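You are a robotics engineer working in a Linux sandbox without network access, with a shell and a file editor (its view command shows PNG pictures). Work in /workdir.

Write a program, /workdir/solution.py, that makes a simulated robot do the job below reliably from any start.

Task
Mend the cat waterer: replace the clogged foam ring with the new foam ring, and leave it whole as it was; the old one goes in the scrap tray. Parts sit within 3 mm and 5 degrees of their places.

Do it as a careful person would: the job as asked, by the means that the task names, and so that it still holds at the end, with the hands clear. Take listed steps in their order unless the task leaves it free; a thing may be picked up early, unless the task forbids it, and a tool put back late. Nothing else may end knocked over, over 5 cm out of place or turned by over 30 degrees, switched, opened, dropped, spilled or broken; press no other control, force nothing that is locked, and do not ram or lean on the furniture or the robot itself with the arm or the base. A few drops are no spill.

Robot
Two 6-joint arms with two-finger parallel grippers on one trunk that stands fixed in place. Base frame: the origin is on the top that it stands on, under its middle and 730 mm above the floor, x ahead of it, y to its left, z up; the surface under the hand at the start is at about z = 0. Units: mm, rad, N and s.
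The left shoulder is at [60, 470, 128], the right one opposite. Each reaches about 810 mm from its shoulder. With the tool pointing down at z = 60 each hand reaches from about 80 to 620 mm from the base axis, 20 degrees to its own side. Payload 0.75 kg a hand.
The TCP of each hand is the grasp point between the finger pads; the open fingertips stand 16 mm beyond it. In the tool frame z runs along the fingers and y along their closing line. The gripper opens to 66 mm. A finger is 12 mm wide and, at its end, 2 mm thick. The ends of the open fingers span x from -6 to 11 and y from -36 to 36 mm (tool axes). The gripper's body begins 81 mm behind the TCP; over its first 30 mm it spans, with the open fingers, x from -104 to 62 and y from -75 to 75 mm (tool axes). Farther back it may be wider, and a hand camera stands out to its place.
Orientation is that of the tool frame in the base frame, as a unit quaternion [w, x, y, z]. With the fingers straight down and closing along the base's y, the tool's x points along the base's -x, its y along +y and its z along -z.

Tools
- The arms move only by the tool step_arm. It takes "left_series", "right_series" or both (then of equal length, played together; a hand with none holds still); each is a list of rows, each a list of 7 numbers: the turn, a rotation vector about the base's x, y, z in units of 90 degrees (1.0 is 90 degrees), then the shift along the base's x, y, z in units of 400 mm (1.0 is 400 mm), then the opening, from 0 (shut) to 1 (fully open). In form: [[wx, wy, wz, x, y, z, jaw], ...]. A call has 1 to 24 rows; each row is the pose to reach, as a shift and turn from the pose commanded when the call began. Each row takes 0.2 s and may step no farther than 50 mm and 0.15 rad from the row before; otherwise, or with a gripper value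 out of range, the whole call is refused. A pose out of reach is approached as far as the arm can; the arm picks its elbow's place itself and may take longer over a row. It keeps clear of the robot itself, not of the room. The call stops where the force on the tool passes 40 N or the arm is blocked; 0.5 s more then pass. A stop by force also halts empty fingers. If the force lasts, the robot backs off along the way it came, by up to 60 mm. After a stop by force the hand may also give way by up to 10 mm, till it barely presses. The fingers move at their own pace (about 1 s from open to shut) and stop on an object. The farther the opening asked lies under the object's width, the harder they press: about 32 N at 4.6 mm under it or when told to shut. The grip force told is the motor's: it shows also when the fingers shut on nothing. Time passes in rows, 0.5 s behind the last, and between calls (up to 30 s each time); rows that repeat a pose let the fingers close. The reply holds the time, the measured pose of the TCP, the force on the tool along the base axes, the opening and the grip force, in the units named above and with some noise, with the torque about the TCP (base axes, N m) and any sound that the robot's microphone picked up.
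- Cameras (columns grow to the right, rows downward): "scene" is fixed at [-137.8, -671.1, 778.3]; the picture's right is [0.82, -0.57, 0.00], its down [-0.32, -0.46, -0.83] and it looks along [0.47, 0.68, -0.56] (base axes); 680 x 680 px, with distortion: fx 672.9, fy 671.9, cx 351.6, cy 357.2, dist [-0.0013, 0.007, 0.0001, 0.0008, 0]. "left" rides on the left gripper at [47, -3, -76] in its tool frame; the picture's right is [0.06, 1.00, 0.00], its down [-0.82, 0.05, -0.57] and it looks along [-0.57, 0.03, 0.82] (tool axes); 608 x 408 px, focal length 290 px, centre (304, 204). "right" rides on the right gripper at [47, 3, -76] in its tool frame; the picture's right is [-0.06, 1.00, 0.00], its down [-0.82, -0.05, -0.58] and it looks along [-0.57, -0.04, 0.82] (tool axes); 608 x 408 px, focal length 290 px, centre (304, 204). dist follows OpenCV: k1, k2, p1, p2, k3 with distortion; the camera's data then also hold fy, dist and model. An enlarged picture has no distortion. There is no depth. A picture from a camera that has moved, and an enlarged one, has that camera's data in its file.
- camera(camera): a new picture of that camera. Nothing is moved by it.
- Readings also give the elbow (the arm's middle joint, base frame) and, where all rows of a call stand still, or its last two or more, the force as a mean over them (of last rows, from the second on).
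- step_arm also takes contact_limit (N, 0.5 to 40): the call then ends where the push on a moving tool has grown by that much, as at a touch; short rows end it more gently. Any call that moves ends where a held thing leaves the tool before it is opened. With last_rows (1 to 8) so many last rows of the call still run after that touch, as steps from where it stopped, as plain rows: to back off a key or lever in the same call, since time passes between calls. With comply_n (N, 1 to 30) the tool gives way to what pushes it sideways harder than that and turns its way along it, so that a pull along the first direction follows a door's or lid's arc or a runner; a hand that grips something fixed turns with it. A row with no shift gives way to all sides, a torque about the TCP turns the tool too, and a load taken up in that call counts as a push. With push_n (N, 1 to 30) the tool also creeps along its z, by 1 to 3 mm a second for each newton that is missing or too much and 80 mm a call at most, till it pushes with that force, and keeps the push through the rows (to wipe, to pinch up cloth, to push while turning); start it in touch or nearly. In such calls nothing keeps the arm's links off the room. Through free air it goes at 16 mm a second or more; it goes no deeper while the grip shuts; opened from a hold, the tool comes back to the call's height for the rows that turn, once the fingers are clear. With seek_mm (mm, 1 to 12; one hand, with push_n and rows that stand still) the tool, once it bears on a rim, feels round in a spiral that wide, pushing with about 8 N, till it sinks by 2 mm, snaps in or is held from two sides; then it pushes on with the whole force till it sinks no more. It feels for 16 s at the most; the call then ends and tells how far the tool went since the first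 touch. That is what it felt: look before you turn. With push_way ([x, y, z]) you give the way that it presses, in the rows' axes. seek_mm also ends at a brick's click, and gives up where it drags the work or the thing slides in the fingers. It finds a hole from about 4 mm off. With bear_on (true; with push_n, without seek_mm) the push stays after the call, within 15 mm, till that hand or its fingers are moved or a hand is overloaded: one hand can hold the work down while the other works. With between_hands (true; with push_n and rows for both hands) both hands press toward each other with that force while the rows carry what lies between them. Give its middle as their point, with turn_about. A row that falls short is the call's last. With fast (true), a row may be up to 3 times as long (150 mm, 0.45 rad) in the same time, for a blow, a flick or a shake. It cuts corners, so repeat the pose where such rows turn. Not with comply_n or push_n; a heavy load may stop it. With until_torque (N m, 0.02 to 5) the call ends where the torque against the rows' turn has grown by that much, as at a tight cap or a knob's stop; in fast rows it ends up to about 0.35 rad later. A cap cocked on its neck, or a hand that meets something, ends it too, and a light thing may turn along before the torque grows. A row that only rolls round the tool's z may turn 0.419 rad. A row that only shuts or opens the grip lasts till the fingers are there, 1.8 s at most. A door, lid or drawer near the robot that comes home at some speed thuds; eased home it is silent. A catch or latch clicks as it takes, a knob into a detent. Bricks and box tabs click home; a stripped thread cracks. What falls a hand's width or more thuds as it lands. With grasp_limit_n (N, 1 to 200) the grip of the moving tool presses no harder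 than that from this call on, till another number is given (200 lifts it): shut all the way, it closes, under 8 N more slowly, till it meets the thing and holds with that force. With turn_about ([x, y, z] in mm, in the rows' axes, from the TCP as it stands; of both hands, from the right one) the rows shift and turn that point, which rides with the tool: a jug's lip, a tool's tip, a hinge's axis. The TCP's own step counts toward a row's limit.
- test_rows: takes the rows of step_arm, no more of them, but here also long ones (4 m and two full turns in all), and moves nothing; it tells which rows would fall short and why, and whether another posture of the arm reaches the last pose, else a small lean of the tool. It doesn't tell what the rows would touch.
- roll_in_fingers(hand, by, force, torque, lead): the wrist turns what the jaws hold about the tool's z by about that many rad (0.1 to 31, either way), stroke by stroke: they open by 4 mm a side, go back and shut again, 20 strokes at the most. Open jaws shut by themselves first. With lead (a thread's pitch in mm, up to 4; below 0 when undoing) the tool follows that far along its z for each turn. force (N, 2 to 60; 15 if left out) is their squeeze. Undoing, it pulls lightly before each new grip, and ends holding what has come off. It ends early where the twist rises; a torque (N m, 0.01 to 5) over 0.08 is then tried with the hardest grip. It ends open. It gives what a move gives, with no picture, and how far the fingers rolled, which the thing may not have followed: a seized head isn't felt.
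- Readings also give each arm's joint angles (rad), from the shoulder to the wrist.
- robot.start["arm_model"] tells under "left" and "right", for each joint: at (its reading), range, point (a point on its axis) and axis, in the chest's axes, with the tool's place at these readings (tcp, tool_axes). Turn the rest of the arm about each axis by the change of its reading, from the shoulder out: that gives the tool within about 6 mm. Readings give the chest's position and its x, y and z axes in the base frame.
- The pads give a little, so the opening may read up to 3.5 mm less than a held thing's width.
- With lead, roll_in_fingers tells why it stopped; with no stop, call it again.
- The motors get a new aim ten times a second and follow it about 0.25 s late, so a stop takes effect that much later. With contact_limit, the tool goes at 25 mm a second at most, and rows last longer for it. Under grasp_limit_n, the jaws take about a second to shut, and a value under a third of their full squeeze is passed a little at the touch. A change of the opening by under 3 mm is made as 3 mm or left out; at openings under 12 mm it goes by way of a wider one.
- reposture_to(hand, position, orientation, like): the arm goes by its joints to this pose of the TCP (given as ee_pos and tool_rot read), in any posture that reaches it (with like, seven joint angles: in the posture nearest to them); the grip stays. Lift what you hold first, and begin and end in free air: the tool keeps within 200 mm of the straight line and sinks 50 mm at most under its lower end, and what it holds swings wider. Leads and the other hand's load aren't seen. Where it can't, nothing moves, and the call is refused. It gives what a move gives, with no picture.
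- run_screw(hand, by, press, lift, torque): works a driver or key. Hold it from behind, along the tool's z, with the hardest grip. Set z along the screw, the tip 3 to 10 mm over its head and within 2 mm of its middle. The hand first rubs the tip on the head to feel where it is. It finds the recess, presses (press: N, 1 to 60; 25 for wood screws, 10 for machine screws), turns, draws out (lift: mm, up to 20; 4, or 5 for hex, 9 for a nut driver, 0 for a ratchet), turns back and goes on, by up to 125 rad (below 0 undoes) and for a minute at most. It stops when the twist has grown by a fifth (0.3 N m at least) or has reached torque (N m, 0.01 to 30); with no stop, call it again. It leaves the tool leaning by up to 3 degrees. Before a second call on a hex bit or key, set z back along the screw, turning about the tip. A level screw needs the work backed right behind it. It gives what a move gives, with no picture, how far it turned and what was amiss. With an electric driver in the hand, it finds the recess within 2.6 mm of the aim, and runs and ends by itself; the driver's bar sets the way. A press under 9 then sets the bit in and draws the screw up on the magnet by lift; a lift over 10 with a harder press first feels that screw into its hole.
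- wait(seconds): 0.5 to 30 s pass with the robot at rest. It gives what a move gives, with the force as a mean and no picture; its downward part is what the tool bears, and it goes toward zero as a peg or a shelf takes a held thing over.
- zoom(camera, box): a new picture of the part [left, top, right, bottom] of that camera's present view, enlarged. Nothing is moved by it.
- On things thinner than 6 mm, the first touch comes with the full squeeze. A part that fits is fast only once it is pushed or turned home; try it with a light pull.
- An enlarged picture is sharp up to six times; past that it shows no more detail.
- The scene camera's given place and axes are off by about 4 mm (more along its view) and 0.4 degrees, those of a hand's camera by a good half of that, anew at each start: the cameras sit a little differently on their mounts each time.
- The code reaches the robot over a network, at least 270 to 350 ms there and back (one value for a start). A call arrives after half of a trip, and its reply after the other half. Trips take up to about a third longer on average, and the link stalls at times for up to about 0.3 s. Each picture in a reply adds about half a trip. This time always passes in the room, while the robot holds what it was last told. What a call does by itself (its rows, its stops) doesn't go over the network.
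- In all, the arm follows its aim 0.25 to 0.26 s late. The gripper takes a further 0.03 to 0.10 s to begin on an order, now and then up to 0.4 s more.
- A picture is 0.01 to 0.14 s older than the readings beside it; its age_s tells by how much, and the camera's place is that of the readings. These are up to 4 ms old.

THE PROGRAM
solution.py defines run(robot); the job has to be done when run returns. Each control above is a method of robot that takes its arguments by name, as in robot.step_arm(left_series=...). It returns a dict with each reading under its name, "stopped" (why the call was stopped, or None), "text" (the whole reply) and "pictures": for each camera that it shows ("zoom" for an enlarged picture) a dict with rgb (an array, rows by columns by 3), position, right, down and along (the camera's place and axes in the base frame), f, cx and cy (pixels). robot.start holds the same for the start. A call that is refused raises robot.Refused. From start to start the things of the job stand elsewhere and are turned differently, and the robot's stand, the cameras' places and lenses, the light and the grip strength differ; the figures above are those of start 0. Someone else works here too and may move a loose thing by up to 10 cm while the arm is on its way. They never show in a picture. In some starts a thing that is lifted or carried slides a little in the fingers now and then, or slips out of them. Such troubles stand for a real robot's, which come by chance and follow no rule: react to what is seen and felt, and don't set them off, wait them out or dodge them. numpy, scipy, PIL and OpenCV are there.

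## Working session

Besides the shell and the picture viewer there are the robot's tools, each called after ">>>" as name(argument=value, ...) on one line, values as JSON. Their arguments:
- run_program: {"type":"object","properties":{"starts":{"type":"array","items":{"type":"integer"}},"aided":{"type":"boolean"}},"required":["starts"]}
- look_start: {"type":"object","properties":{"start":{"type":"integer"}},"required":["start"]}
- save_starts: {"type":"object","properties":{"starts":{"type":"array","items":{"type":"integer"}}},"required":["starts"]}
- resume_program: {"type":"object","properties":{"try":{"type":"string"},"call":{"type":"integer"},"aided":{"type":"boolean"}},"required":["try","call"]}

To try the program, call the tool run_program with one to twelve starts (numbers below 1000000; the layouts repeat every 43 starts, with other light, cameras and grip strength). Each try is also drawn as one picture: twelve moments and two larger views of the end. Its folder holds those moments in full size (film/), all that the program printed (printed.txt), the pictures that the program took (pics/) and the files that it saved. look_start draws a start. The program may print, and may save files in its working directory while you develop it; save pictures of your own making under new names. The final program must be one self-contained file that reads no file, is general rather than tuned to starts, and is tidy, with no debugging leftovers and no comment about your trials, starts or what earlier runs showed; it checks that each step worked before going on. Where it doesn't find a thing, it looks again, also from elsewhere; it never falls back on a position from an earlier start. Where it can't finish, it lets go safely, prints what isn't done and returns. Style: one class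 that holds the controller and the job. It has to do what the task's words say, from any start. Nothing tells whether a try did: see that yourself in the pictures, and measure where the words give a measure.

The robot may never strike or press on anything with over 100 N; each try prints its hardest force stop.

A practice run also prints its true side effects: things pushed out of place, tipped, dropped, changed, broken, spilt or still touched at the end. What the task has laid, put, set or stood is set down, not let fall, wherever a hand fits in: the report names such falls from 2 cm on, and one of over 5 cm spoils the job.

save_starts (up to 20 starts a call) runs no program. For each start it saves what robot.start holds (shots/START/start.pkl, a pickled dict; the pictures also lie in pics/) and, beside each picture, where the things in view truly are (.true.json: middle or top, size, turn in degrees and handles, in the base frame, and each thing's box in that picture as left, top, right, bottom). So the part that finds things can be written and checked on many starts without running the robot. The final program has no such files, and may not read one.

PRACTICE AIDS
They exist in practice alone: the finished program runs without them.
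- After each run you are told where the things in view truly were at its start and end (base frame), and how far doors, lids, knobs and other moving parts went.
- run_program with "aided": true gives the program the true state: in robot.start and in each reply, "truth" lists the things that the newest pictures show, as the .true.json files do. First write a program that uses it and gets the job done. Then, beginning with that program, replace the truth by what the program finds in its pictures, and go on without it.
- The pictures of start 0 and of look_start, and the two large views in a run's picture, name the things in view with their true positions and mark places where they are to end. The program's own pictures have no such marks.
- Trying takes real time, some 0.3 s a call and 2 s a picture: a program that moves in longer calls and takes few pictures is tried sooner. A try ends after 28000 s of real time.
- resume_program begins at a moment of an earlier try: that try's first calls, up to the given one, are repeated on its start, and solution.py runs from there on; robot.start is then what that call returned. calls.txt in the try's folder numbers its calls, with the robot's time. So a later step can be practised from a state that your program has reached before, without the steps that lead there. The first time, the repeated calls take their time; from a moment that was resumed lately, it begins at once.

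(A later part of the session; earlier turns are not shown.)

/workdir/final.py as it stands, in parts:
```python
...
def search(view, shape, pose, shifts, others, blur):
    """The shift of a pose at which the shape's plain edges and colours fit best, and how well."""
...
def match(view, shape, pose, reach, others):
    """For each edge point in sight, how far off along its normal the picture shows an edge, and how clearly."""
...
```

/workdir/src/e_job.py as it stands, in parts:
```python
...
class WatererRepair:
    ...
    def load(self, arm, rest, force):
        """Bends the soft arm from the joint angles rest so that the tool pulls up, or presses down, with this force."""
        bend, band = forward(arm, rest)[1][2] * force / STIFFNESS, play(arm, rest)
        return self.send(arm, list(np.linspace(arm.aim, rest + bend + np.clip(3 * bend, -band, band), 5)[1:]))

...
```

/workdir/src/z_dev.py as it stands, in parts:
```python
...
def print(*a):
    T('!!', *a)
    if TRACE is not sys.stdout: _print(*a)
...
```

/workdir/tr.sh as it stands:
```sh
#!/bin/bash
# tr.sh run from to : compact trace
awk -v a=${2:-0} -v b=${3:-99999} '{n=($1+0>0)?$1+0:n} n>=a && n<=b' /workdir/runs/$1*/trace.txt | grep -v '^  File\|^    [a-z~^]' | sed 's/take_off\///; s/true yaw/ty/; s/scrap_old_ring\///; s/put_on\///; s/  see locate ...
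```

>>> run_program(starts=[53,54,55,56,57,58,59,60,61,62,63,64])

```text
start 53: the program ran to its end; ended at 603 s after 278 calls; force stops 0; side effects: none; picture: runs/041_start53/film.png
truly, at the start (base frame, mm): new foam ring middle [248.0, -3.0, 25.0], turned 36.0 degrees; filter tray middle [360.0, 200.0, 77.0], turned -90.0 degrees; carbon filter middle [360.0, 200.0, 77.0], turned -90.0 degrees; steel top middle [360.0, 200.0, 91.0], turned -90.0 degrees; flower spout middle [360.0, 200.0, 131.0], turned -90.0 degrees; scrap top [310.0, 470.0, 13.0], turned -90.0 degrees; red shorts middle [304.0, -379.0, 34.0], its own corners (two of the hem, then the upper outer ends) [[258.0, -369.0, 1.0], [267.0, -498.0, 1.0], [371.0, -497.0, 5.0], [397.0, -349.0, 2.0]], the middle of its top edge [324.0, -455.0, 1.0], 18% lying open; waterer basin middle [360.0, 200.0, 44.0], turned -90.0 degrees; grey project board middle [360.0, 200.0, 5.0], turned -90.0 degrees; scrap tray middle [310.0, 470.0, 22.0], turned -90.0 degrees
truly, at the end (base frame, mm): filter tray middle [361.0, 200.0, 77.0], turned -90.0 degrees; carbon filter middle [361.0, 200.0, 77.0], turned -90.0 degrees; steel top middle [362.0, 200.0, 91.0], turned -90.0 degrees; flower spout middle [360.0, 200.0, 131.0], turned -90.0 degrees; clogged foam ring middle [312.0, 471.0, 29.0], turned -90.0 degrees; scrap top [310.0, 470.0, 13.0], turned -90.0 degrees; red shorts middle [304.0, -379.0, 34.0], its own corners (two of the hem, then the upper outer ends) [[258.0, -369.0, 1.0], [267.0, -498.0, 1.0], [371.0, -497.0, 5.0], [397.0, -349.0, 2.0]], the middle of its top edge [324.0, -455.0, 1.0], 18% lying open; waterer basin middle [360.0, 200.0, 44.0], turned -90.0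 degrees; grey project board middle [360.0, 200.0, 5.0], turned -90.0 degrees; scrap tray middle [310.0, 470.0, 22.0], turned -90.0 degrees
The waterer is mended.
calls 278 time 603.2

start 54: the program ran to its end; ended at 531 s after 199 calls; force stops 0; side effects: none; picture: runs/041_start54/film.png
truly, at the start (base frame, mm): new foam ring middle [256.0, -46.0, 25.0], turned 41.0 degrees; filter tray middle [360.0, 200.0, 77.0], turned -90.0 degrees; carbon filter middle [360.0, 200.0, 77.0], turned -90.0 degrees; steel top middle [360.0, 200.0, 91.0], turned -90.0 degrees; riser tube middle [360.0, 200.0, 90.0], turned -90.0 degrees; flower spout middle [360.0, 200.0, 131.0], turned -90.0 degrees; scrap top [310.0, 470.0, 13.0], turned -90.0 degrees; red shorts middle [304.0, -379.0, 34.0], its own corners (two of the hem, then the upper outer ends) [[258.0, -369.0, 1.0], [267.0, -498.0, 1.0], [371.0, -497.0, 5.0], [397.0, -349.0, 2.0]], the middle of its top edge [324.0, -455.0, 1.0], 18% lying open; scrap tray middle [310.0, 470.0, 22.0], turned -90.0 degrees; waterer basin middle [360.0, 200.0, 44.0], turned -90.0 degrees; grey project board middle [360.0, 200.0, 5.0], turned -90.0 degrees; address label middle [240.0, 710.0, 77.0], turned -90.0 degrees
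truly, at the end (base frame, mm): new foam ring middle [256.0, -46.0, 25.0], turned 41.0 degrees; filter tray middle [231.0, 325.0, 27.0], turned -91.0 degrees; carbon filter middle [102.0, 220.0, 14.0], turned -91.0 degrees; steel top middle [453.0, 368.0, 27.0], turned -89.0 degrees; cordless pump middle [361.0, 200.0, 38.0], turned -91.0 degrees; riser tube middle [116.0, 86.0, 42.0], turned -97.0 degrees; flower spout middle [286.0, 62.0, 23.0], turned -91.0 degrees; clogged foam ring middle [371.0, 211.0, 51.0], turned -84.0 degrees; scrap top [310.0, 470.0, 13.0], turned -90.0 degrees; red shorts middle [304.0, -379.0, 34.0], its own corners (two of the hem, then the upper outer ends) [[258.0, -369.0, 1.0], [267.0, -498.0, 1.0], [371.0, -497.0, 5.0], [397.0, -349.0, 2.0]], the middle of its top edge [324.0, -455.0, 1.0], 18% lying open; scrap tray middle [310.0, 470.0, 22.0], turned -90.0 degrees; waterer basin middle [361.0, 200.0, 44.0], turned -91.0 degrees; grey project board middle [360.0, 200.0, 5.0], turned -90.0 degrees; address label middle [240.0, 710.0, 77.0], turned -90.0 degrees
The clogged foam ring slipped from the fingers.
The clogged foam ring has fallen over.
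The clogged foam ring is no longer where it was.
The clogged foam ring has fallen over.
The clogged foam ring is no longer where it was.
The clogged foam ring has fallen over.
The clogged foam ring is no longer where it was.
The clogged foam ring has fallen over.
The clogged foam ring is no longer where it was.
The clogged foam ring has fallen over.
The left arm does not reach that far.
Stopped, since a step failed again and again. Not done: put the clogged foam ring in the scrap tray; see that the pump sits; put on the new foam ring; put on the riser tube; put on the filter tray; put on the carbon filter; put on the steel top; put on the flower spout; take the hands clear.
calls 199 time 531.1

start 55: the program ran to its end; ended at 642 s after 298 calls; force stops 0; side effects: none; picture: runs/041_start55/film.png
truly, at the start (base frame, mm): new foam ring middle [218.0, -67.0, 25.0], turned -110.0 degrees; filter tray middle [360.0, 150.0, 77.0], turned -90.0 degrees; carbon filter middle [360.0, 150.0, 77.0], turned -90.0 degrees; steel top middle [360.0, 150.0, 91.0], turned -90.0 degrees; riser tube middle [360.0, 150.0, 90.0], turned -90.0 degrees; flower spout middle [360.0, 150.0, 131.0], turned -90.0 degrees; scrap top [310.0, 420.0, 13.0], turned -90.0 degrees; red shorts middle [304.0, -429.0, 34.0], its own corners (two of the hem, then the upper outer ends) [[258.0, -419.0, 1.0], [267.0, -548.0, 1.0], [371.0, -547.0, 5.0], [397.0, -399.0, 2.0]], the middle of its top edge [324.0, -505.0, 1.0], 18% lying open; scrap tray middle [310.0, 420.0, 22.0], turned -90.0 degrees; waterer basin middle [360.0, 150.0, 44.0], turned -90.0 degrees; grey project board middle [360.0, 150.0, 5.0], turned -90.0 degrees; address label middle [240.0, 660.0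, 77.0], turned -90.0 degrees
truly, at the end (base frame, mm): filter tray middle [361.0, 150.0, 77.0], turned -90.0 degrees; carbon filter middle [361.0, 149.0, 77.0], turned -90.0 degrees; steel top middle [361.0, 149.0, 91.0], turned -90.0 degrees; riser tube middle [361.0, 149.0, 90.0], turned -91.0 degrees; flower spout middle [361.0, 149.0, 131.0], turned -90.0 degrees; clogged foam ring middle [308.0, 415.0, 29.0], turned -90.0 degrees; scrap top [310.0, 420.0, 13.0], turned -90.0 degrees; red shorts middle [304.0, -429.0, 34.0], its own corners (two of the hem, then the upper outer ends) [[258.0, -419.0, 1.0], [267.0, -548.0, 1.0], [371.0, -547.0, 5.0], [397.0, -399.0, 2.0]], the middle of its top edge [324.0, -505.0, 1.0], 18% lying open; scrap tray middle [310.0, 420.0, 22.0], turned -90.0 degrees; waterer basin middle [361.0, 149.0, 44.0], turned -91.0 degrees; grey project board middle [360.0, 150.0, 5.0], turned -90.0 degrees; address label middle [240.0, 660.0, 77.0], turned -90.0 degrees
The waterer is mended.
calls 298 time 641.9

start 56: the program ran to its end; ended at 711 s after 324 calls; force stops 0; side effects: none; picture: runs/041_start56/film.png
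truly, at the start (base frame, mm): new foam ring middle [267.0, -130.0, 25.0], turned 88.0 degrees; filter tray middle [360.0, 150.0, 77.0], turned -90.0 degrees; carbon filter middle [360.0, 150.0, 77.0], turned -90.0 degrees; steel top middle [360.0, 150.0, 91.0], turned -90.0 degrees; riser tube middle [360.0, 150.0, 90.0], turned -90.0 degrees; flower spout middle [360.0, 150.0, 131.0], turned -90.0 degrees; scrap top [310.0, 420.0, 13.0], turned -90.0 degrees; scrap tray middle [310.0, 420.0, 22.0], turned -90.0 degrees; red shorts middle [304.0, -429.0, 34.0], its own corners (two of the hem, then the upper outer ends) [[258.0, -419.0, 1.0], [267.0, -548.0, 1.0], [371.0, -547.0, 5.0], [397.0, -399.0, 2.0]], the middle of its top edge [324.0, -505.0, 1.0], 18% lying open; waterer basin middle [360.0, 150.0, 44.0], turned -90.0 degrees; address label middle [240.0, 660.0, 77.0], turned -90.0 degrees; label feeder middle [266.0, 660.0, 40.0], turned -90.0 degrees; grey project board middle [360.0, 150.0, 5.0], turned -90.0 degrees; toy fish middle [97.0, 615.0, 13.0], turned -5.0 degrees; cat waterer leaflet middle [657.0, 150.0, 133.0], turned -90.0 degrees
truly, at the end (base frame, mm): filter tray middle [360.0, 149.0, 77.0], turned -90.0 degrees; carbon filter middle [360.0, 149.0, 77.0], turned -90.0 degrees; steel top middle [361.0, 149.0, 91.0], turned -90.0 degrees; flower spout middle [360.0, 150.0, 131.0], turned -90.0 degrees; clogged foam ring middle [312.0, 417.0, 29.0], turned -90.0 degrees; scrap top [310.0, 420.0, 13.0], turned -90.0 degrees; scrap tray middle [310.0, 420.0, 22.0], turned -90.0 degrees; red shorts middle [304.0, -429.0, 34.0], its own corners (two of the hem, then the upper outer ends) [[258.0, -419.0, 1.0], [267.0, -548.0, 1.0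], [371.0, -547.0, 5.0], [397.0, -399.0, 2.0]], the middle of its top edge [324.0, -505.0, 1.0], 18% lying open; address label middle [240.0, 660.0, 77.0], turned -90.0 degrees; waterer basin middle [360.0, 150.0, 44.0], turned -90.0 degrees; label feeder middle [266.0, 660.0, 40.0], turned -90.0 degrees; grey project board middle [360.0, 150.0, 5.0], turned -90.0 degrees; toy fish middle [97.0, 615.0, 13.0], turned -5.0 degrees; cat waterer leaflet middle [657.0, 150.0, 133.0], turned -90.0 degrees
The new foam ring slipped from the fingers.
The new foam ring slipped from the fingers.
The waterer is mended.
calls 324 time 710.5

start 57: the program ran to its end; ended at 628 s after 285 calls; force stops 0; side effects: none; picture: runs/041_start57/film.png
truly, at the start (base frame, mm): new foam ring middle [230.0, -17.0, 25.0], turned 158.0 degrees; filter tray middle [360.0, 150.0, 77.0], turned -90.0 degrees; carbon filter middle [360.0, 150.0, 77.0], turned -90.0 degrees; steel top middle [360.0, 150.0, 91.0], turned -90.0 degrees; riser tube middle [360.0, 150.0, 90.0], turned -90.0 degrees; flower spout middle [360.0, 150.0, 131.0], turned -90.0 degrees; scrap top [310.0, 420.0, 13.0], turned -90.0 degrees; red shorts middle [304.0, -429.0, 34.0], its own corners (two of the hem, then the upper outer ends) [[258.0, -419.0, 1.0], [267.0, -548.0, 1.0], [371.0, -547.0, 5.0], [397.0, -399.0, 2.0]], the middle of its top edge [324.0, -505.0, 1.0], 18% lying open; scrap tray middle [310.0, 420.0, 22.0], turned -90.0 degrees; address label middle [240.0, 660.0, 77.0], turned -90.0 degrees; waterer basin middle [360.0, 150.0, 44.0], turned -90.0 degrees; label feeder middle [266.0, 660.0, 40.0], turned -90.0 degrees; grey project board middle [360.0, 150.0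, 5.0], turned -90.0 degrees
truly, at the end (base frame, mm): filter tray middle [361.0, 150.0, 77.0], turned -90.0 degrees; carbon filter middle [360.0, 151.0, 77.0], turned -90.0 degrees; steel top middle [360.0, 150.0, 91.0], turned -90.0 degrees; riser tube middle [361.0, 150.0, 90.0], turned -89.0 degrees; flower spout middle [361.0, 150.0, 131.0], turned -90.0 degrees; clogged foam ring middle [311.0, 419.0, 29.0], turned -94.0 degrees; scrap top [310.0, 420.0, 13.0], turned -90.0 degrees; red shorts middle [304.0, -429.0, 34.0], its own corners (two of the hem, then the upper outer ends) [[258.0, -419.0, 1.0], [267.0, -548.0, 1.0], [371.0, -547.0, 5.0], [397.0, -399.0, 2.0]], the middle of its top edge [324.0, -505.0, 1.0], 18% lying open; scrap tray middle [310.0, 420.0, 22.0], turned -90.0 degrees; address label middle [240.0, 660.0, 77.0], turned -90.0 degrees; waterer basin middle [361.0, 150.0, 44.0], turned -91.0 degrees; label feeder middle [266.0, 660.0, 40.0], turned -90.0 degrees; grey project board middle [360.0, 150.0, 5.0], turned -90.0 degrees
truly, parts that move: small brown carton right top flap turns from 90 (shut) to 0 (open) degrees: -0 at the start, -0 to -0 on the way, -0 at the end; small brown carton back top flap turns from 90 (shut) to 0 (open) degrees: 0 at the start, 0 to 0 on the way, 0 at the end
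The waterer is mended.
calls 285 time 628.0

start 58: the program ran to its end; ended at 777 s after 345 calls; force stops 0; side effects: none; picture: runs/041_start58/film.png
truly, at the start (base frame, mm): new foam ring middle [285.0, -78.0, 25.0], turned -151.0 degrees; filter tray middle [360.0, 150.0, 77.0], turned -90.0 degrees; carbon filter middle [360.0, 150.0, 77.0], turned -90.0 degrees; steel top middle [360.0, 150.0, 91.0], turned -90.0 degrees; riser tube middle [360.0, 150.0, 90.0], turned -90.0 degrees; flower spout middle [360.0, 150.0, 131.0], turned -90.0 degrees; scrap top [310.0, 420.0, 13.0], turned -90.0 degrees; scrap tray middle [310.0, 420.0, 22.0], turned -90.0 degrees; red shorts middle [304.0, -429.0, 34.0], its own corners (two of the hem, then the upper outer ends) [[258.0, -419.0, 1.0], [267.0, -548.0, 1.0], [371.0, -547.0, 5.0], [397.0, -399.0, 2.0]], the middle of its top edge [324.0, -505.0, 1.0], 18% lying open; address label middle [240.0, 660.0, 77.0], turned -90.0 degrees; label feeder middle [266.0, 660.0, 40.0], turned -90.0 degrees; waterer basin middle [360.0, 150.0, 44.0], turned -90.0 degrees; grey project board middle [360.0, 150.0, 5.0], turned -90.0 degrees; toy fish middle [97.0, 615.0, 13.0], turned -5.0 degrees
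truly, at the end (base frame, mm): filter tray middle [361.0, 150.0, 77.0], turned -91.0 degrees; carbon filter middle [361.0, 149.0, 77.0], turned -90.0 degrees; steel top middle [360.0, 149.0, 91.0], turned -90.0 degrees; riser tube middle [360.0, 150.0, 90.0], turned -91.0 degrees; flower spout middle [360.0, 150.0, 131.0], turned -90.0 degrees; clogged foam ring middle [310.0, 416.0, 29.0], turned -91.0 degrees; scrap top [310.0, 420.0, 13.0], turned -90.0 degrees; scrap tray middle [310.0, 420.0, 22.0], turned -90.0 degrees; red shorts middle [304.0, -429.0, 34.0], its own corners (two of the hem, then the upper outer ends) [[258.0, -419.0, 1.0], [267.0, -548.0, 1.0], [371.0, -547.0, 5.0], [397.0, -399.0, 2.0]], the middle of its top edge [324.0, -505.0, 1.0], 18% lying open; address label middle [240.0, 660.0, 77.0], turned -90.0 degrees; label feeder middle [266.0, 660.0, 40.0], turned -90.0 degrees; waterer basin middle [360.0, 150.0, 44.0], turned -90.0 degrees; grey project board middle [360.0, 150.0, 5.0], turned -90.0 degrees; toy fish middle [97.0, 615.0, 13.0], turned -5.0 degrees
The grip on the new foam ring failed.
The new foam ring slipped from the fingers.
The new foam ring slipped from the fingers.
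The waterer is mended.
calls 345 time 776.9

start 59: the program ran to its end; ended at 683 s after 308 calls; force stops 0; side effects: none; picture: runs/041_start59/film.png
truly, at the start (base frame, mm): new foam ring middle [297.0, -57.0, 25.0], turned -179.0 degrees; filter tray middle [360.0, 200.0, 77.0], turned -90.0 degrees; carbon filter middle [360.0, 200.0, 77.0], turned -90.0 degrees; steel top middle [360.0, 200.0, 91.0], turned -90.0 degrees; riser tube middle [360.0, 200.0, 90.0], turned -90.0 degrees; flower spout middle [360.0, 200.0, 131.0], turned -90.0 degrees; scrap top [310.0, 470.0, 13.0], turned -90.0 degrees; red shorts middle [304.0, -379.0, 34.0], its own corners (two of the hem, then the upper outer ends) [[258.0, -369.0, 1.0], [267.0, -498.0, 1.0], [371.0, -497.0, 5.0], [397.0, -349.0, 2.0]], the middle of its top edge [324.0, -455.0, 1.0], 18% lying open; scrap tray middle [310.0, 470.0, 22.0], turned -90.0 degrees; address label middle [240.0, 710.0, 77.0], turned -90.0 degrees; waterer basin middle [360.0, 200.0, 44.0], turned -90.0 degrees; label feeder middle [266.0, 710.0, 40.0], turned -90.0 degrees; grey project board middle [360.0, 200.0, 5.0], turned -90.0 degrees
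truly, at the end (base frame, mm): filter tray middle [361.0, 199.0, 77.0], turned -90.0 degrees; carbon filter middle [362.0, 200.0, 77.0], turned -89.0 degrees; steel top middle [362.0, 199.0, 91.0], turned -91.0 degrees; flower spout middle [361.0, 199.0, 131.0], turned -90.0 degrees; clogged foam ring middle [314.0, 469.0, 29.0], turned -93.0 degrees; scrap top [310.0, 470.0, 13.0], turned -90.0 degrees; red shorts middle [304.0, -379.0, 34.0], its own corners (two of the hem, then the upper outer ends) [[258.0, -369.0, 1.0], [267.0, -498.0, 1.0], [371.0, -497.0, 5.0], [397.0, -349.0, 2.0]], the middle of its top edge [324.0, -455.0, 1.0], 18% lying open; scrap tray middle [310.0, 470.0, 22.0], turned -90.0 degrees; address label middle [240.0, 710.0, 77.0], turned -90.0 degrees; waterer basin middle [361.0, 199.0, 44.0], turned -90.0 degrees; label feeder middle [266.0, 710.0, 40.0], turned -90.0 degrees; grey project board middle [360.0, 200.0, 5.0], turned -90.0 degrees
The new foam ring slipped from the fingers.
The waterer is mended.
calls 308 time 683.0

start 60: the program ran to its end; ended at 702 s after 321 calls; force stops 0; side effects: none; picture: runs/041_start60/film.png
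truly, at the start (base frame, mm): new foam ring middle [277.0, -39.0, 25.0], turned 26.0 degrees; filter tray middle [360.0, 150.0, 77.0], turned -90.0 degrees; carbon filter middle [360.0, 150.0, 77.0], turned -90.0 degrees; steel top middle [360.0, 150.0, 91.0], turned -90.0 degrees; riser tube middle [360.0, 150.0, 90.0], turned -90.0 degrees; flower spout middle [360.0, 150.0, 131.0], turned -90.0 degrees; scrap top [310.0, 420.0, 13.0], turned -90.0 degrees; scrap tray middle [310.0, 420.0, 22.0], turned -90.0 degrees; red shorts middle [304.0, -429.0, 34.0], its own corners (two of the hem, then the upper outer ends) [[258.0, -419.0, 1.0], [267.0, -548.0, 1.0], [371.0, -547.0, 5.0], [397.0, -399.0, 2.0]], the middle of its top edge [324.0, -505.0, 1.0], 18% lying open; address label middle [240.0, 660.0, 77.0], turned -90.0 degrees; waterer basin middle [360.0, 150.0, 44.0], turned -90.0 degrees; label feeder middle [266.0, 660.0, 40.0], turned -90.0 degrees; grey project board middle [360.0, 150.0, 5.0], turned -90.0 degrees; toy fish middle [97.0, 615.0, 13.0], turned -5.0 degrees
truly, at the end (base frame, mm): filter tray middle [359.0, 150.0, 77.0], turned -90.0 degrees; carbon filter middle [359.0, 151.0, 77.0], turned -91.0 degrees; steel top middle [359.0, 150.0, 91.0], turned -90.0 degrees; flower spout middle [358.0, 151.0, 131.0], turned -90.0 degrees; clogged foam ring middle [313.0, 420.0, 29.0], turned -90.0 degrees; scrap top [310.0, 420.0, 13.0], turned -90.0 degrees; red shorts middle [304.0, -429.0, 34.0], its own corners (two of the hem, then the upper outer ends) [[258.0, -419.0, 1.0], [267.0, -548.0, 1.0], [371.0, -547.0, 5.0], [397.0, -399.0, 2.0]], the middle of its top edge [324.0, -505.0, 1.0], 18% lying open; scrap tray middle [310.0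, 420.0, 22.0], turned -90.0 degrees; address label middle [240.0, 660.0, 77.0], turned -90.0 degrees; waterer basin middle [358.0, 151.0, 44.0], turned -91.0 degrees; label feeder middle [266.0, 660.0, 40.0], turned -90.0 degrees; grey project board middle [360.0, 150.0, 5.0], turned -90.0 degrees; toy fish middle [97.0, 615.0, 13.0], turned -5.0 degrees
The new foam ring slipped from the fingers.
The new foam ring slipped from the fingers.
The waterer is mended.
calls 321 time 702.2

start 61: the program ran to its end; ended at 649 s after 299 calls; force stops 0; side effects: none; picture: runs/041_start61/film.png
truly, at the start (base frame, mm): new foam ring middle [291.0, 1.0, 25.0], turned 140.0 degrees; filter tray middle [360.0, 150.0, 77.0], turned -90.0 degrees; carbon filter middle [360.0, 150.0, 77.0], turned -90.0 degrees; steel top middle [360.0, 150.0, 91.0], turned -90.0 degrees; riser tube middle [360.0, 150.0, 90.0], turned -90.0 degrees; flower spout middle [360.0, 150.0, 131.0], turned -90.0 degrees; scrap top [310.0, 420.0, 13.0], turned -90.0 degrees; red shorts middle [304.0, -429.0, 34.0], its own corners (two of the hem, then the upper outer ends) [[258.0, -419.0, 1.0], [267.0, -548.0, 1.0], [371.0, -547.0, 5.0], [397.0, -399.0, 2.0]], the middle of its top edge [324.0, -505.0, 1.0], 18% lying open; scrap tray middle [310.0, 420.0, 22.0], turned -90.0 degrees; waterer basin middle [360.0, 150.0, 44.0], turned -90.0 degrees; grey project board middle [360.0, 150.0, 5.0], turned -90.0 degrees; address label middle [240.0, 660.0, 77.0], turned -90.0 degrees; label feeder middle [266.0, 660.0, 40.0], turned -90.0 degrees
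truly, at the end (base frame, mm): filter tray middle [360.0, 149.0, 77.0], turned -90.0 degrees; carbon filter middle [361.0, 149.0, 77.0], turned -90.0 degrees; steel top middle [362.0, 148.0, 91.0], turned -90.0 degrees; flower spout middle [360.0, 149.0, 131.0], turned -90.0 degrees; clogged foam ring middle [312.0, 419.0, 29.0], turned -97.0 degrees; scrap top [310.0, 420.0, 13.0], turned -90.0 degrees; red shorts middle [304.0, -429.0, 34.0], its own corners (two of the hem, then the upper outer ends) [[258.0, -419.0, 1.0], [267.0, -548.0, 1.0], [371.0, -547.0, 5.0], [397.0, -399.0, 2.0]], the middle of its top edge [324.0, -505.0, 1.0], 18% lying open; scrap tray middle [310.0, 420.0, 22.0], turned -90.0 degrees; waterer basin middle [360.0, 149.0, 44.0], turned -91.0 degrees; grey project board middle [360.0, 150.0, 5.0], turned -90.0 degrees; address label middle [240.0, 660.0, 77.0], turned -90.0 degrees; label feeder middle [266.0, 660.0, 40.0], turned -90.0 degrees
truly, parts that move: small brown carton back top flap turns from 90 (shut) to 0 (open) degrees: 0 at the start, 0 to 0 on the way, 0 at the end; small brown carton back wall turns from 90 (shut) to 0 (open) degrees: 178 at the start, 178 to 178 on the way, 178 at the end
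The clogged foam ring slipped from the fingers.
The waterer is mended.
calls 299 time 648.4

start 62: the program ran to its end; ended at 633 s after 286 calls; force stops 0; side effects: none; picture: runs/041_start62/film.png
truly, at the start (base frame, mm): new foam ring middle [219.0, -125.0, 25.0], turned -89.0 degrees; filter tray middle [360.0, 150.0, 77.0], turned -90.0 degrees; carbon filter middle [360.0, 150.0, 77.0], turned -90.0 degrees; steel top middle [360.0, 150.0, 91.0], turned -90.0 degrees; riser tube middle [360.0, 150.0, 90.0], turned -90.0 degrees; flower spout middle [360.0, 150.0, 131.0], turned -90.0 degrees; scrap top [310.0, 420.0, 13.0], turned -90.0 degrees; scrap tray middle [310.0, 420.0, 22.0], turned -90.0 degrees; red shorts middle [304.0, -429.0, 34.0], its own corners (two of the hem, then the upper outer ends) [[258.0, -419.0, 1.0], [267.0, -548.0, 1.0], [371.0, -547.0, 5.0], [397.0, -399.0, 2.0]], the middle of its top edge [324.0, -505.0, 1.0], 18% lying open; waterer basin middle [360.0, 150.0, 44.0], turned -90.0 degrees; grey project board middle [360.0, 150.0, 5.0], turned -90.0 degrees; address label middle [240.0, 660.0, 77.0], turned -90.0 degrees; label feeder middle [266.0, 660.0, 40.0], turned -90.0 degrees; cat waterer leaflet middle [657.0, 150.0, 133.0], turned -90.0 degrees; toy fish middle [97.0, 615.0, 13.0], turned -5.0 degrees
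truly, at the end (base frame, mm): filter tray middle [361.0, 149.0, 77.0], turned -89.0 degrees; carbon filter middle [361.0, 150.0, 77.0], turned -90.0 degrees; steel top middle [361.0, 150.0, 91.0], turned -90.0 degrees; flower spout middle [360.0, 150.0, 131.0], turned -90.0 degrees; clogged foam ring middle [310.0, 420.0, 29.0], turned -91.0 degrees; scrap top [310.0, 420.0, 13.0], turned -90.0 degrees; scrap tray middle [310.0, 420.0, 22.0], turned -90.0 degrees; red shorts middle [304.0, -429.0, 34.0], its own corners (two of the hem, then the upper outer ends) [[258.0, -419.0, 1.0], [267.0, -548.0, 1.0], [371.0, -547.0, 5.0], [397.0, -399.0, 2.0]], the middle of its top edge [324.0, -505.0, 1.0], 18% lying open; waterer basin middle [360.0, 150.0, 44.0], turned -90.0 degrees; grey project board middle [360.0, 150.0, 5.0], turned -90.0 degrees; address label middle [240.0, 660.0, 77.0], turned -90.0 degrees; label feeder middle [266.0, 660.0, 40.0], turned -90.0 degrees; cat waterer leaflet middle [657.0, 150.0, 133.0], turned -90.0 degrees
The waterer is mended.
calls 286 time 633.0

start 63: the program ran to its end; ended at 616 s after 280 calls; force stops 0; side effects: none; picture: runs/041_start63/film.png
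truly, at the start (base frame, mm): new foam ring middle [286.0, -9.0, 25.0], turned 107.0 degrees; filter tray middle [360.0, 150.0, 77.0], turned -90.0 degrees; carbon filter middle [360.0, 150.0, 77.0], turned -90.0 degrees; steel top middle [360.0, 150.0, 91.0], turned -90.0 degrees; riser tube middle [360.0, 150.0, 90.0], turned -90.0 degrees; flower spout middle [360.0, 150.0, 131.0], turned -90.0 degrees; scrap top [310.0, 420.0, 13.0], turned -90.0 degrees; scrap tray middle [310.0, 420.0, 22.0], turned -90.0 degrees; red shorts middle [304.0, -429.0, 34.0], its own corners (two of the hem, then the upper outer ends) [[258.0, -419.0, 1.0], [267.0, -548.0, 1.0], [371.0, -547.0, 5.0], [397.0, -399.0, 2.0]], the middle of its top edge [324.0, -505.0, 1.0], 18% lying open; waterer basin middle [360.0, 150.0, 44.0], turned -90.0 degrees; grey project board middle [360.0, 150.0, 5.0], turned -90.0 degrees; address label middle [240.0, 660.0, 77.0], turned -90.0 degrees; label feeder middle [266.0, 660.0, 40.0], turned -90.0 degrees; cat waterer leaflet middle [657.0, 150.0, 133.0], turned -90.0 degrees; toy fish middle [97.0, 615.0, 13.0], turned -5.0 degrees
truly, at the end (base frame, mm): filter tray middle [360.0, 150.0, 77.0], turned -90.0 degrees; carbon filter middle [360.0, 150.0, 77.0], turned -90.0 degrees; steel top middle [360.0, 149.0, 91.0], turned -90.0 degrees; flower spout middle [360.0, 150.0, 131.0], turned -90.0 degrees; clogged foam ring middle [310.0, 421.0, 29.0], turned -91.0 degrees; scrap top [310.0, 420.0, 13.0], turned -90.0 degrees; scrap tray middle [310.0, 420.0, 22.0], turned -90.0 degrees; red shorts middle [304.0, -429.0, 34.0], its own corners (two of the hem, then the upper outer ends) [[258.0, -419.0, 1.0], [267.0, -548.0, 1.0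], [371.0, -547.0, 5.0], [397.0, -399.0, 2.0]], the middle of its top edge [324.0, -505.0, 1.0], 18% lying open; waterer basin middle [360.0, 150.0, 44.0], turned -90.0 degrees; grey project board middle [360.0, 150.0, 5.0], turned -90.0 degrees; address label middle [240.0, 660.0, 77.0], turned -90.0 degrees; label feeder middle [266.0, 660.0, 40.0], turned -90.0 degrees; cat waterer leaflet middle [657.0, 150.0, 133.0], turned -90.0 degrees; toy fish middle [97.0, 615.0, 13.0], turned -5.0 degrees
The riser tube is no longer where it was.
The waterer is mended.
calls 280 time 615.4

start 64: the program ran to its end; ended at 746 s after 338 calls; force stops 0; side effects: none; picture: runs/041_start64/film.png
truly, at the start (base frame, mm): new foam ring middle [215.0, -56.0, 25.0], turned -81.0 degrees; filter tray middle [360.0, 150.0, 77.0], turned -90.0 degrees; carbon filter middle [360.0, 150.0, 77.0], turned -90.0 degrees; steel top middle [360.0, 150.0, 91.0], turned -90.0 degrees; riser tube middle [360.0, 150.0, 90.0], turned -90.0 degrees; flower spout middle [360.0, 150.0, 131.0], turned -90.0 degrees; scrap top [310.0, 420.0, 13.0], turned -90.0 degrees; red shorts middle [304.0, -429.0, 34.0], its own corners (two of the hem, then the upper outer ends) [[258.0, -419.0, 1.0], [267.0, -548.0, 1.0], [371.0, -547.0, 5.0], [397.0, -399.0, 2.0]], the middle of its top edge [324.0, -505.0, 1.0], 18% lying open; scrap tray middle [310.0, 420.0, 22.0], turned -90.0 degrees; waterer basin middle [360.0, 150.0, 44.0], turned -90.0 degrees; grey project board middle [360.0, 150.0, 5.0], turned -90.0 degrees; address label middle [240.0, 660.0, 77.0], turned -90.0 degrees
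truly, at the end (base frame, mm): filter tray middle [361.0, 149.0, 77.0], turned -90.0 degrees; carbon filter middle [362.0, 148.0, 77.0], turned -89.0 degrees; steel top middle [361.0, 149.0, 91.0], turned -90.0 degrees; flower spout middle [361.0, 150.0, 131.0], turned -90.0 degrees; clogged foam ring middle [312.0, 418.0, 29.0], turned -95.0 degrees; scrap top [310.0, 420.0, 13.0], turned -90.0 degrees; red shorts middle [304.0, -429.0, 34.0], its own corners (two of the hem, then the upper outer ends) [[258.0, -419.0, 1.0], [267.0, -548.0, 1.0], [371.0, -547.0, 5.0], [397.0, -399.0, 2.0]], the middle of its top edge [324.0, -505.0, 1.0], 18% lying open; scrap tray middle [310.0, 420.0, 22.0], turned -90.0 degrees; waterer basin middle [361.0, 150.0, 44.0], turned -90.0 degrees; grey project board middle [360.0, 150.0, 5.0], turned -90.0 degrees; address label middle [240.0, 660.0, 77.0], turned -90.0 degrees
The new foam ring slipped from the fingers.
The new foam ring slipped from the fingers.
The waterer is mended.
calls 338 time 745.7
```

```bash
cd /workdir && cp -r src src_041; cat > sl.py <<'E'
import re,glob,sys
for d in sorted(sum((glob.glob(f'runs/{p}*') for p in sys.argv[1:]),[])):
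    cur=None;last=''
    for l in open(d+'/trace.txt'):
        m=re.search(r'see \w+ (.*?) \[',l)
        if m and m[1]!='waterer': last=m[1]
        m=re.match(r'(\d+) ([LR]) (\S+) \[(.*?)\].*gap (\S+) (\S+) (row \d+)?(.*)',l)
        if m and 'grasp/set_jaw' in l and 'foam' in last: cur=[d[5:],last[:3],m[1],m[2]]
        if cur and (l.startswith('!!') or 'release' in l):
            print(*cur,'SLIP' if 'slipped' in l else 'ok' if 'release' in l else l.strip()); cur=None
        if cur and m: cur.append('%s z%.0f %s/%s%s'%(m[3].replace('/move','').split('/')[-1][:3],float(m[4].split()[2]),m[5],m[6],'!' if 'left the' in l else ''))
E
python3 sl.py 041 | grep -v ' ok$' | cut -c1-220; python3 sl.py 041 | grep ' ok$' | awk '{print $2,$4,$7,$10}' | tr '\n' ';'
```

```text
041_start54 clo 130 L set z38 55.4/4.1 ris z133 49.7/2.4! SLIP
041_start56 new 151 R set z37 54.4/0.3 ris z85 51.2/0.1! SLIP
041_start56 new 184 L set z25 51.2/7.0 ris z25 49.6/1.2! SLIP
041_start58 new 157 R set z37 44.8/1.6! !! The grip on the new foam ring failed.
041_start58 new 172 R set z37 51.2/5.0 ris z36 51.2/2.0! SLIP
041_start58 new 204 L set z34 54.1/0.7 ris z44 51.8/0.4! SLIP
041_start59 new 159 R set z39 51.4/6.3 ris z40 43.7/2.4! SLIP
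041_start60 new 153 R set z37 52.8/1.1 ris z41 51.1/1.2! SLIP
041_start60 new 185 L set z29 54.2/1.7 ris z98 50.4/0.6! SLIP
041_start61 clo 137 L set z41 55.9/1.4 ris z132 50.3/0.1! SLIP
041_start64 new 173 L set z39 52.8/1.3 ris z78 50.9/0.0! SLIP
041_start64 new 190 L set z36 50.9/0.6 ris z40 50.9/1.4! SLIP
clo L 55.9/0.8 55.9/0.7;new L 53.0/1.0 52.3/0.5;clo L 55.7/3.6 55.7/2.9;new R 50.6/1.3! 50.6/1.7;new L 51.6/1.0 51.6/0.5;clo L 56.0/1.0 56.0/1.1;new R 50.4/1.3! 50.4/1.0;new L 52.8/0.8 51.6/0.9;clo L 55.9/1.5 55.9/1.1;new L 53.2/1.2 53.2/1.2;clo L 55.7/2.9 55.7/3.7;new R 50.6/1.2! 50.6/0.9;new L 53.4/0.3 52.5/0.8;clo L 55.9/1.3 55.9/1.3;new R 51.8/1.4 51.8/1.4;new L 53.3/0.5 53.3/1.3;clo L 55.6/3.1 55.6/3.3;new R 48.6/3.1! 51.8/1.0;new L 50.0/1.4! 50.0/1.0;clo L 55.5/3.6 55.5/3.4;new L 52.5/0.5 51.4/0.4;clo L 55.6/3.6 55.9/3.5;new R 54.2/0.1 54.2/1.1;new L 53.1/0.5 53.1/0.8;clo L 55.8/0.9 55.8/1.4;new L 49.5/1.6! 49.2/1.6;clo L 55.9/3.6 55.9/3.2;new R 52.4/1.1 52.4/0.7;new L 51.3/1.2! 50.9/0.7;
```

```bash
cd /workdir && ./tr.sh 041_start54 136 156 | grep -v 'ref wat' | cut -c1-120; ls runs/041_start54/pics | wc -l; python3 - <<'E'
import pickle,cv2,numpy as np
log=pickle.load(open('/workdir/runs/041_start54/log.pkl','rb'))
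ims=[]
for n,(a,k,o) in enumerate(log):
    if 136<n<150 and o['pictures']:
        im=cv2.imdecode(list(o['pictures'].values())[0]['png'],1)[...,::-1].copy(); cv2.putText(im,str(n),(5,25),0,.8,(0,0,255),2); ims.append(im)
ims=ims[1:5]
cv2.imwrite('/workdir/m.png',np.vstack([np.hstack(ims[:2]),np.hstack((ims[2:]+ims)[:2])]))
E
```

```text
136 L find_scrap_tray/travel [250.6 468.5 286.9] F [1.07, -0.05, -1.81] gap 65.9 0.0 
138 L take/find/travel [313.5 198.1 127.4] F [0.28, 0.14, 1.18] gap 65.9 0.0 
139 see waterer [355.4 198.2 7.7] [-0.1 0.2 0. ] q 0.49 
139 see clogged foam ring [360.9 202.9 7.1] [0. -0.1 0. ] q 0.17 
139 see clogged foam ring [362.2 201.9 8.8] [-1. -2.4 0. ] q 0.19 
139 see waterer [355.4 198.2 7.7] [-0.1 0.2 0. ] q 0.49 
139 see clogged foam ring [360.9 202.9 7.1] [0. -0.1 0. ] q 0.17 
139 see clogged foam ring [362.2 201.9 8.8] [-0.9 -2.5 0. ] q 0.19 
140 L take/find/travel [288.1 197.5 211.3] F [1.96, -1.98, 0.35] gap 65.9 0.1 
141 see waterer [355.7 197.7 7.9] [0.1 0.2 0. ] q 0.51 
141 see clogged foam ring [354.2 199. 7.4] [-0.1 -0. 0. ] q 0.20 
141 see clogged foam ring [356.5 196.9 5.3] [-3.2 -2. -0.5] q 0.26 
141 see waterer [355.7 197.7 7.9] [0.1 0.2 0. ] q 0.51 
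141 see clogged foam ring [354.2 199. 7.4] [-0.1 -0. 0. ] q 0.20 
141 see clogged foam ring [357. 197.4 3.9] [-2.9 -2.1 -0.7] q 0.27 
141 see_fallen clogged foam ring [357.2 198.7 32. ] [-30.5 26.5 -0.4] q 0.59 
142 L take/find/travel [244.9 306.7 216. ] F [2.22, -1.96, 1.14] gap 65.9 0.0 
143 see waterer [355.2 197.8 7.8] [0.3 -0.1 -0. ] q 0.50 
143 see clogged foam ring [348. 202.8 7.4] [-0. 0. 0.] q 0.18 
143 see clogged foam ring [351.7 201.4 0.5] [0. 1.2 0. ] q 0.18 
143 see waterer [355.2 197.8 7.8] [0.3 -0.1 -0. ] q 0.50 
143 see clogged foam ring [348. 202.8 7.4] [-0. 0. 0.] q 0.18 
143 see clogged foam ring [351.7 201.4 0.6] [0. 1.2 0. ] q 0.18 
143 see_fallen clogged foam ring [334.5 219.1 45.3] [-56.5 4.3 24.6] q 0.45 
144 L take/find/travel [244.2 88.2 205.4] F [-1.45, 3.14, -1.3] gap 65.9 0.0 
145 see waterer [356.1 197.5 7.9] [-0.3 0.4 0.1] q 0.46 
145 see clogged foam ring [358.4 201.4 8.2] [0. -0. 0.] q 0.23 
145 see clogged foam ring [359.6 202. 7.1] [0.6 -0.7 0. ] q 0.27 
145 see waterer [356.2 197.5 7.9] [-0.3 0.4 0. ] q 0.46 
145 see clogged foam ring [358.4 201.4 8.2] [0. -0. 0.] q 0.23 
145 see clogged foam ring [357.9 201.2 9.2] [0.6 -0.3 -0. ] q 0.28 
145 see_fallen clogged foam ring [470. 235.4 23.5] [0.1 36. -3.2] q 0.59 
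146 L take/find/travel [187.8 193.9 237.1] F [1.73, -2.65, 1.03] gap 65.9 0.1 
147 see waterer [355.8 197.4 8.1] [-0. 0.3 0. ] q 0.50 
147 see clogged foam ring [364.4 198. 8.3] [0. -0. -0.] q 0.22 
147 see clogged foam ring [361.8 199.1 11.3] [-4.1 0.4 0.3] q 0.27 
147 see waterer [355.7 197.4 8.2] [-0. 0.4 0. ] q 0.50 
147 see clogged foam ring [364.1 198.1 8.8] [0. -0. -0.] q 0.22 
147 see clogged foam ring [362.3 199. 11.1] [-4.2 -0.1 0.1] q 0.27 
147 see_fallen clogged foam ring [390.6 206.8 80.8] [0.5 34.4 5. ] q 0.63 
!! The clogged foam ring has fallen over.
148 L take/stand_up/grasp/travel [408.8 210.9 147.6] F [-0.01, -0.26, 1.23] gap 65.9 0.0 
149 see clogged foam ring [381.5 222.5 73.4] [0.2 34.3 5.1] q 0.12 
149 see clogged foam ring [377.6 206.8 68.9] [1.8 35.3 4.1] q 0.16 
!! The clogged foam ring is no longer where it was.
150 L withdraw/set_jaw [408.8 210.9 147.6] F [0.11, -0.17, 1.64] gap 65.9 0.1 
151 L withdraw/rise [410.2 210.2 186.1] F [0.66, -0.03, -2.17] gap 65.9 0.1 
152 R withdraw/set_jaw [304.8 -130.4 252.7] F [-0.56, -0.89, -0.11] gap 65.9 0.1 
153 R withdraw/rise [304.8 -130.4 252.7] F [-0.84, -1.22, -0.08] gap 65.9 0.1 
154 L find_scrap_tray/travel [251.9 467.7 292.4] F [2.63, -0.22, 1.6] gap 65.9 0.1 
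156 L take/find/travel [369.2 205.3 189. ] F [-2.14, 2.1, -1.11] gap 65.9 0.0 
114
```

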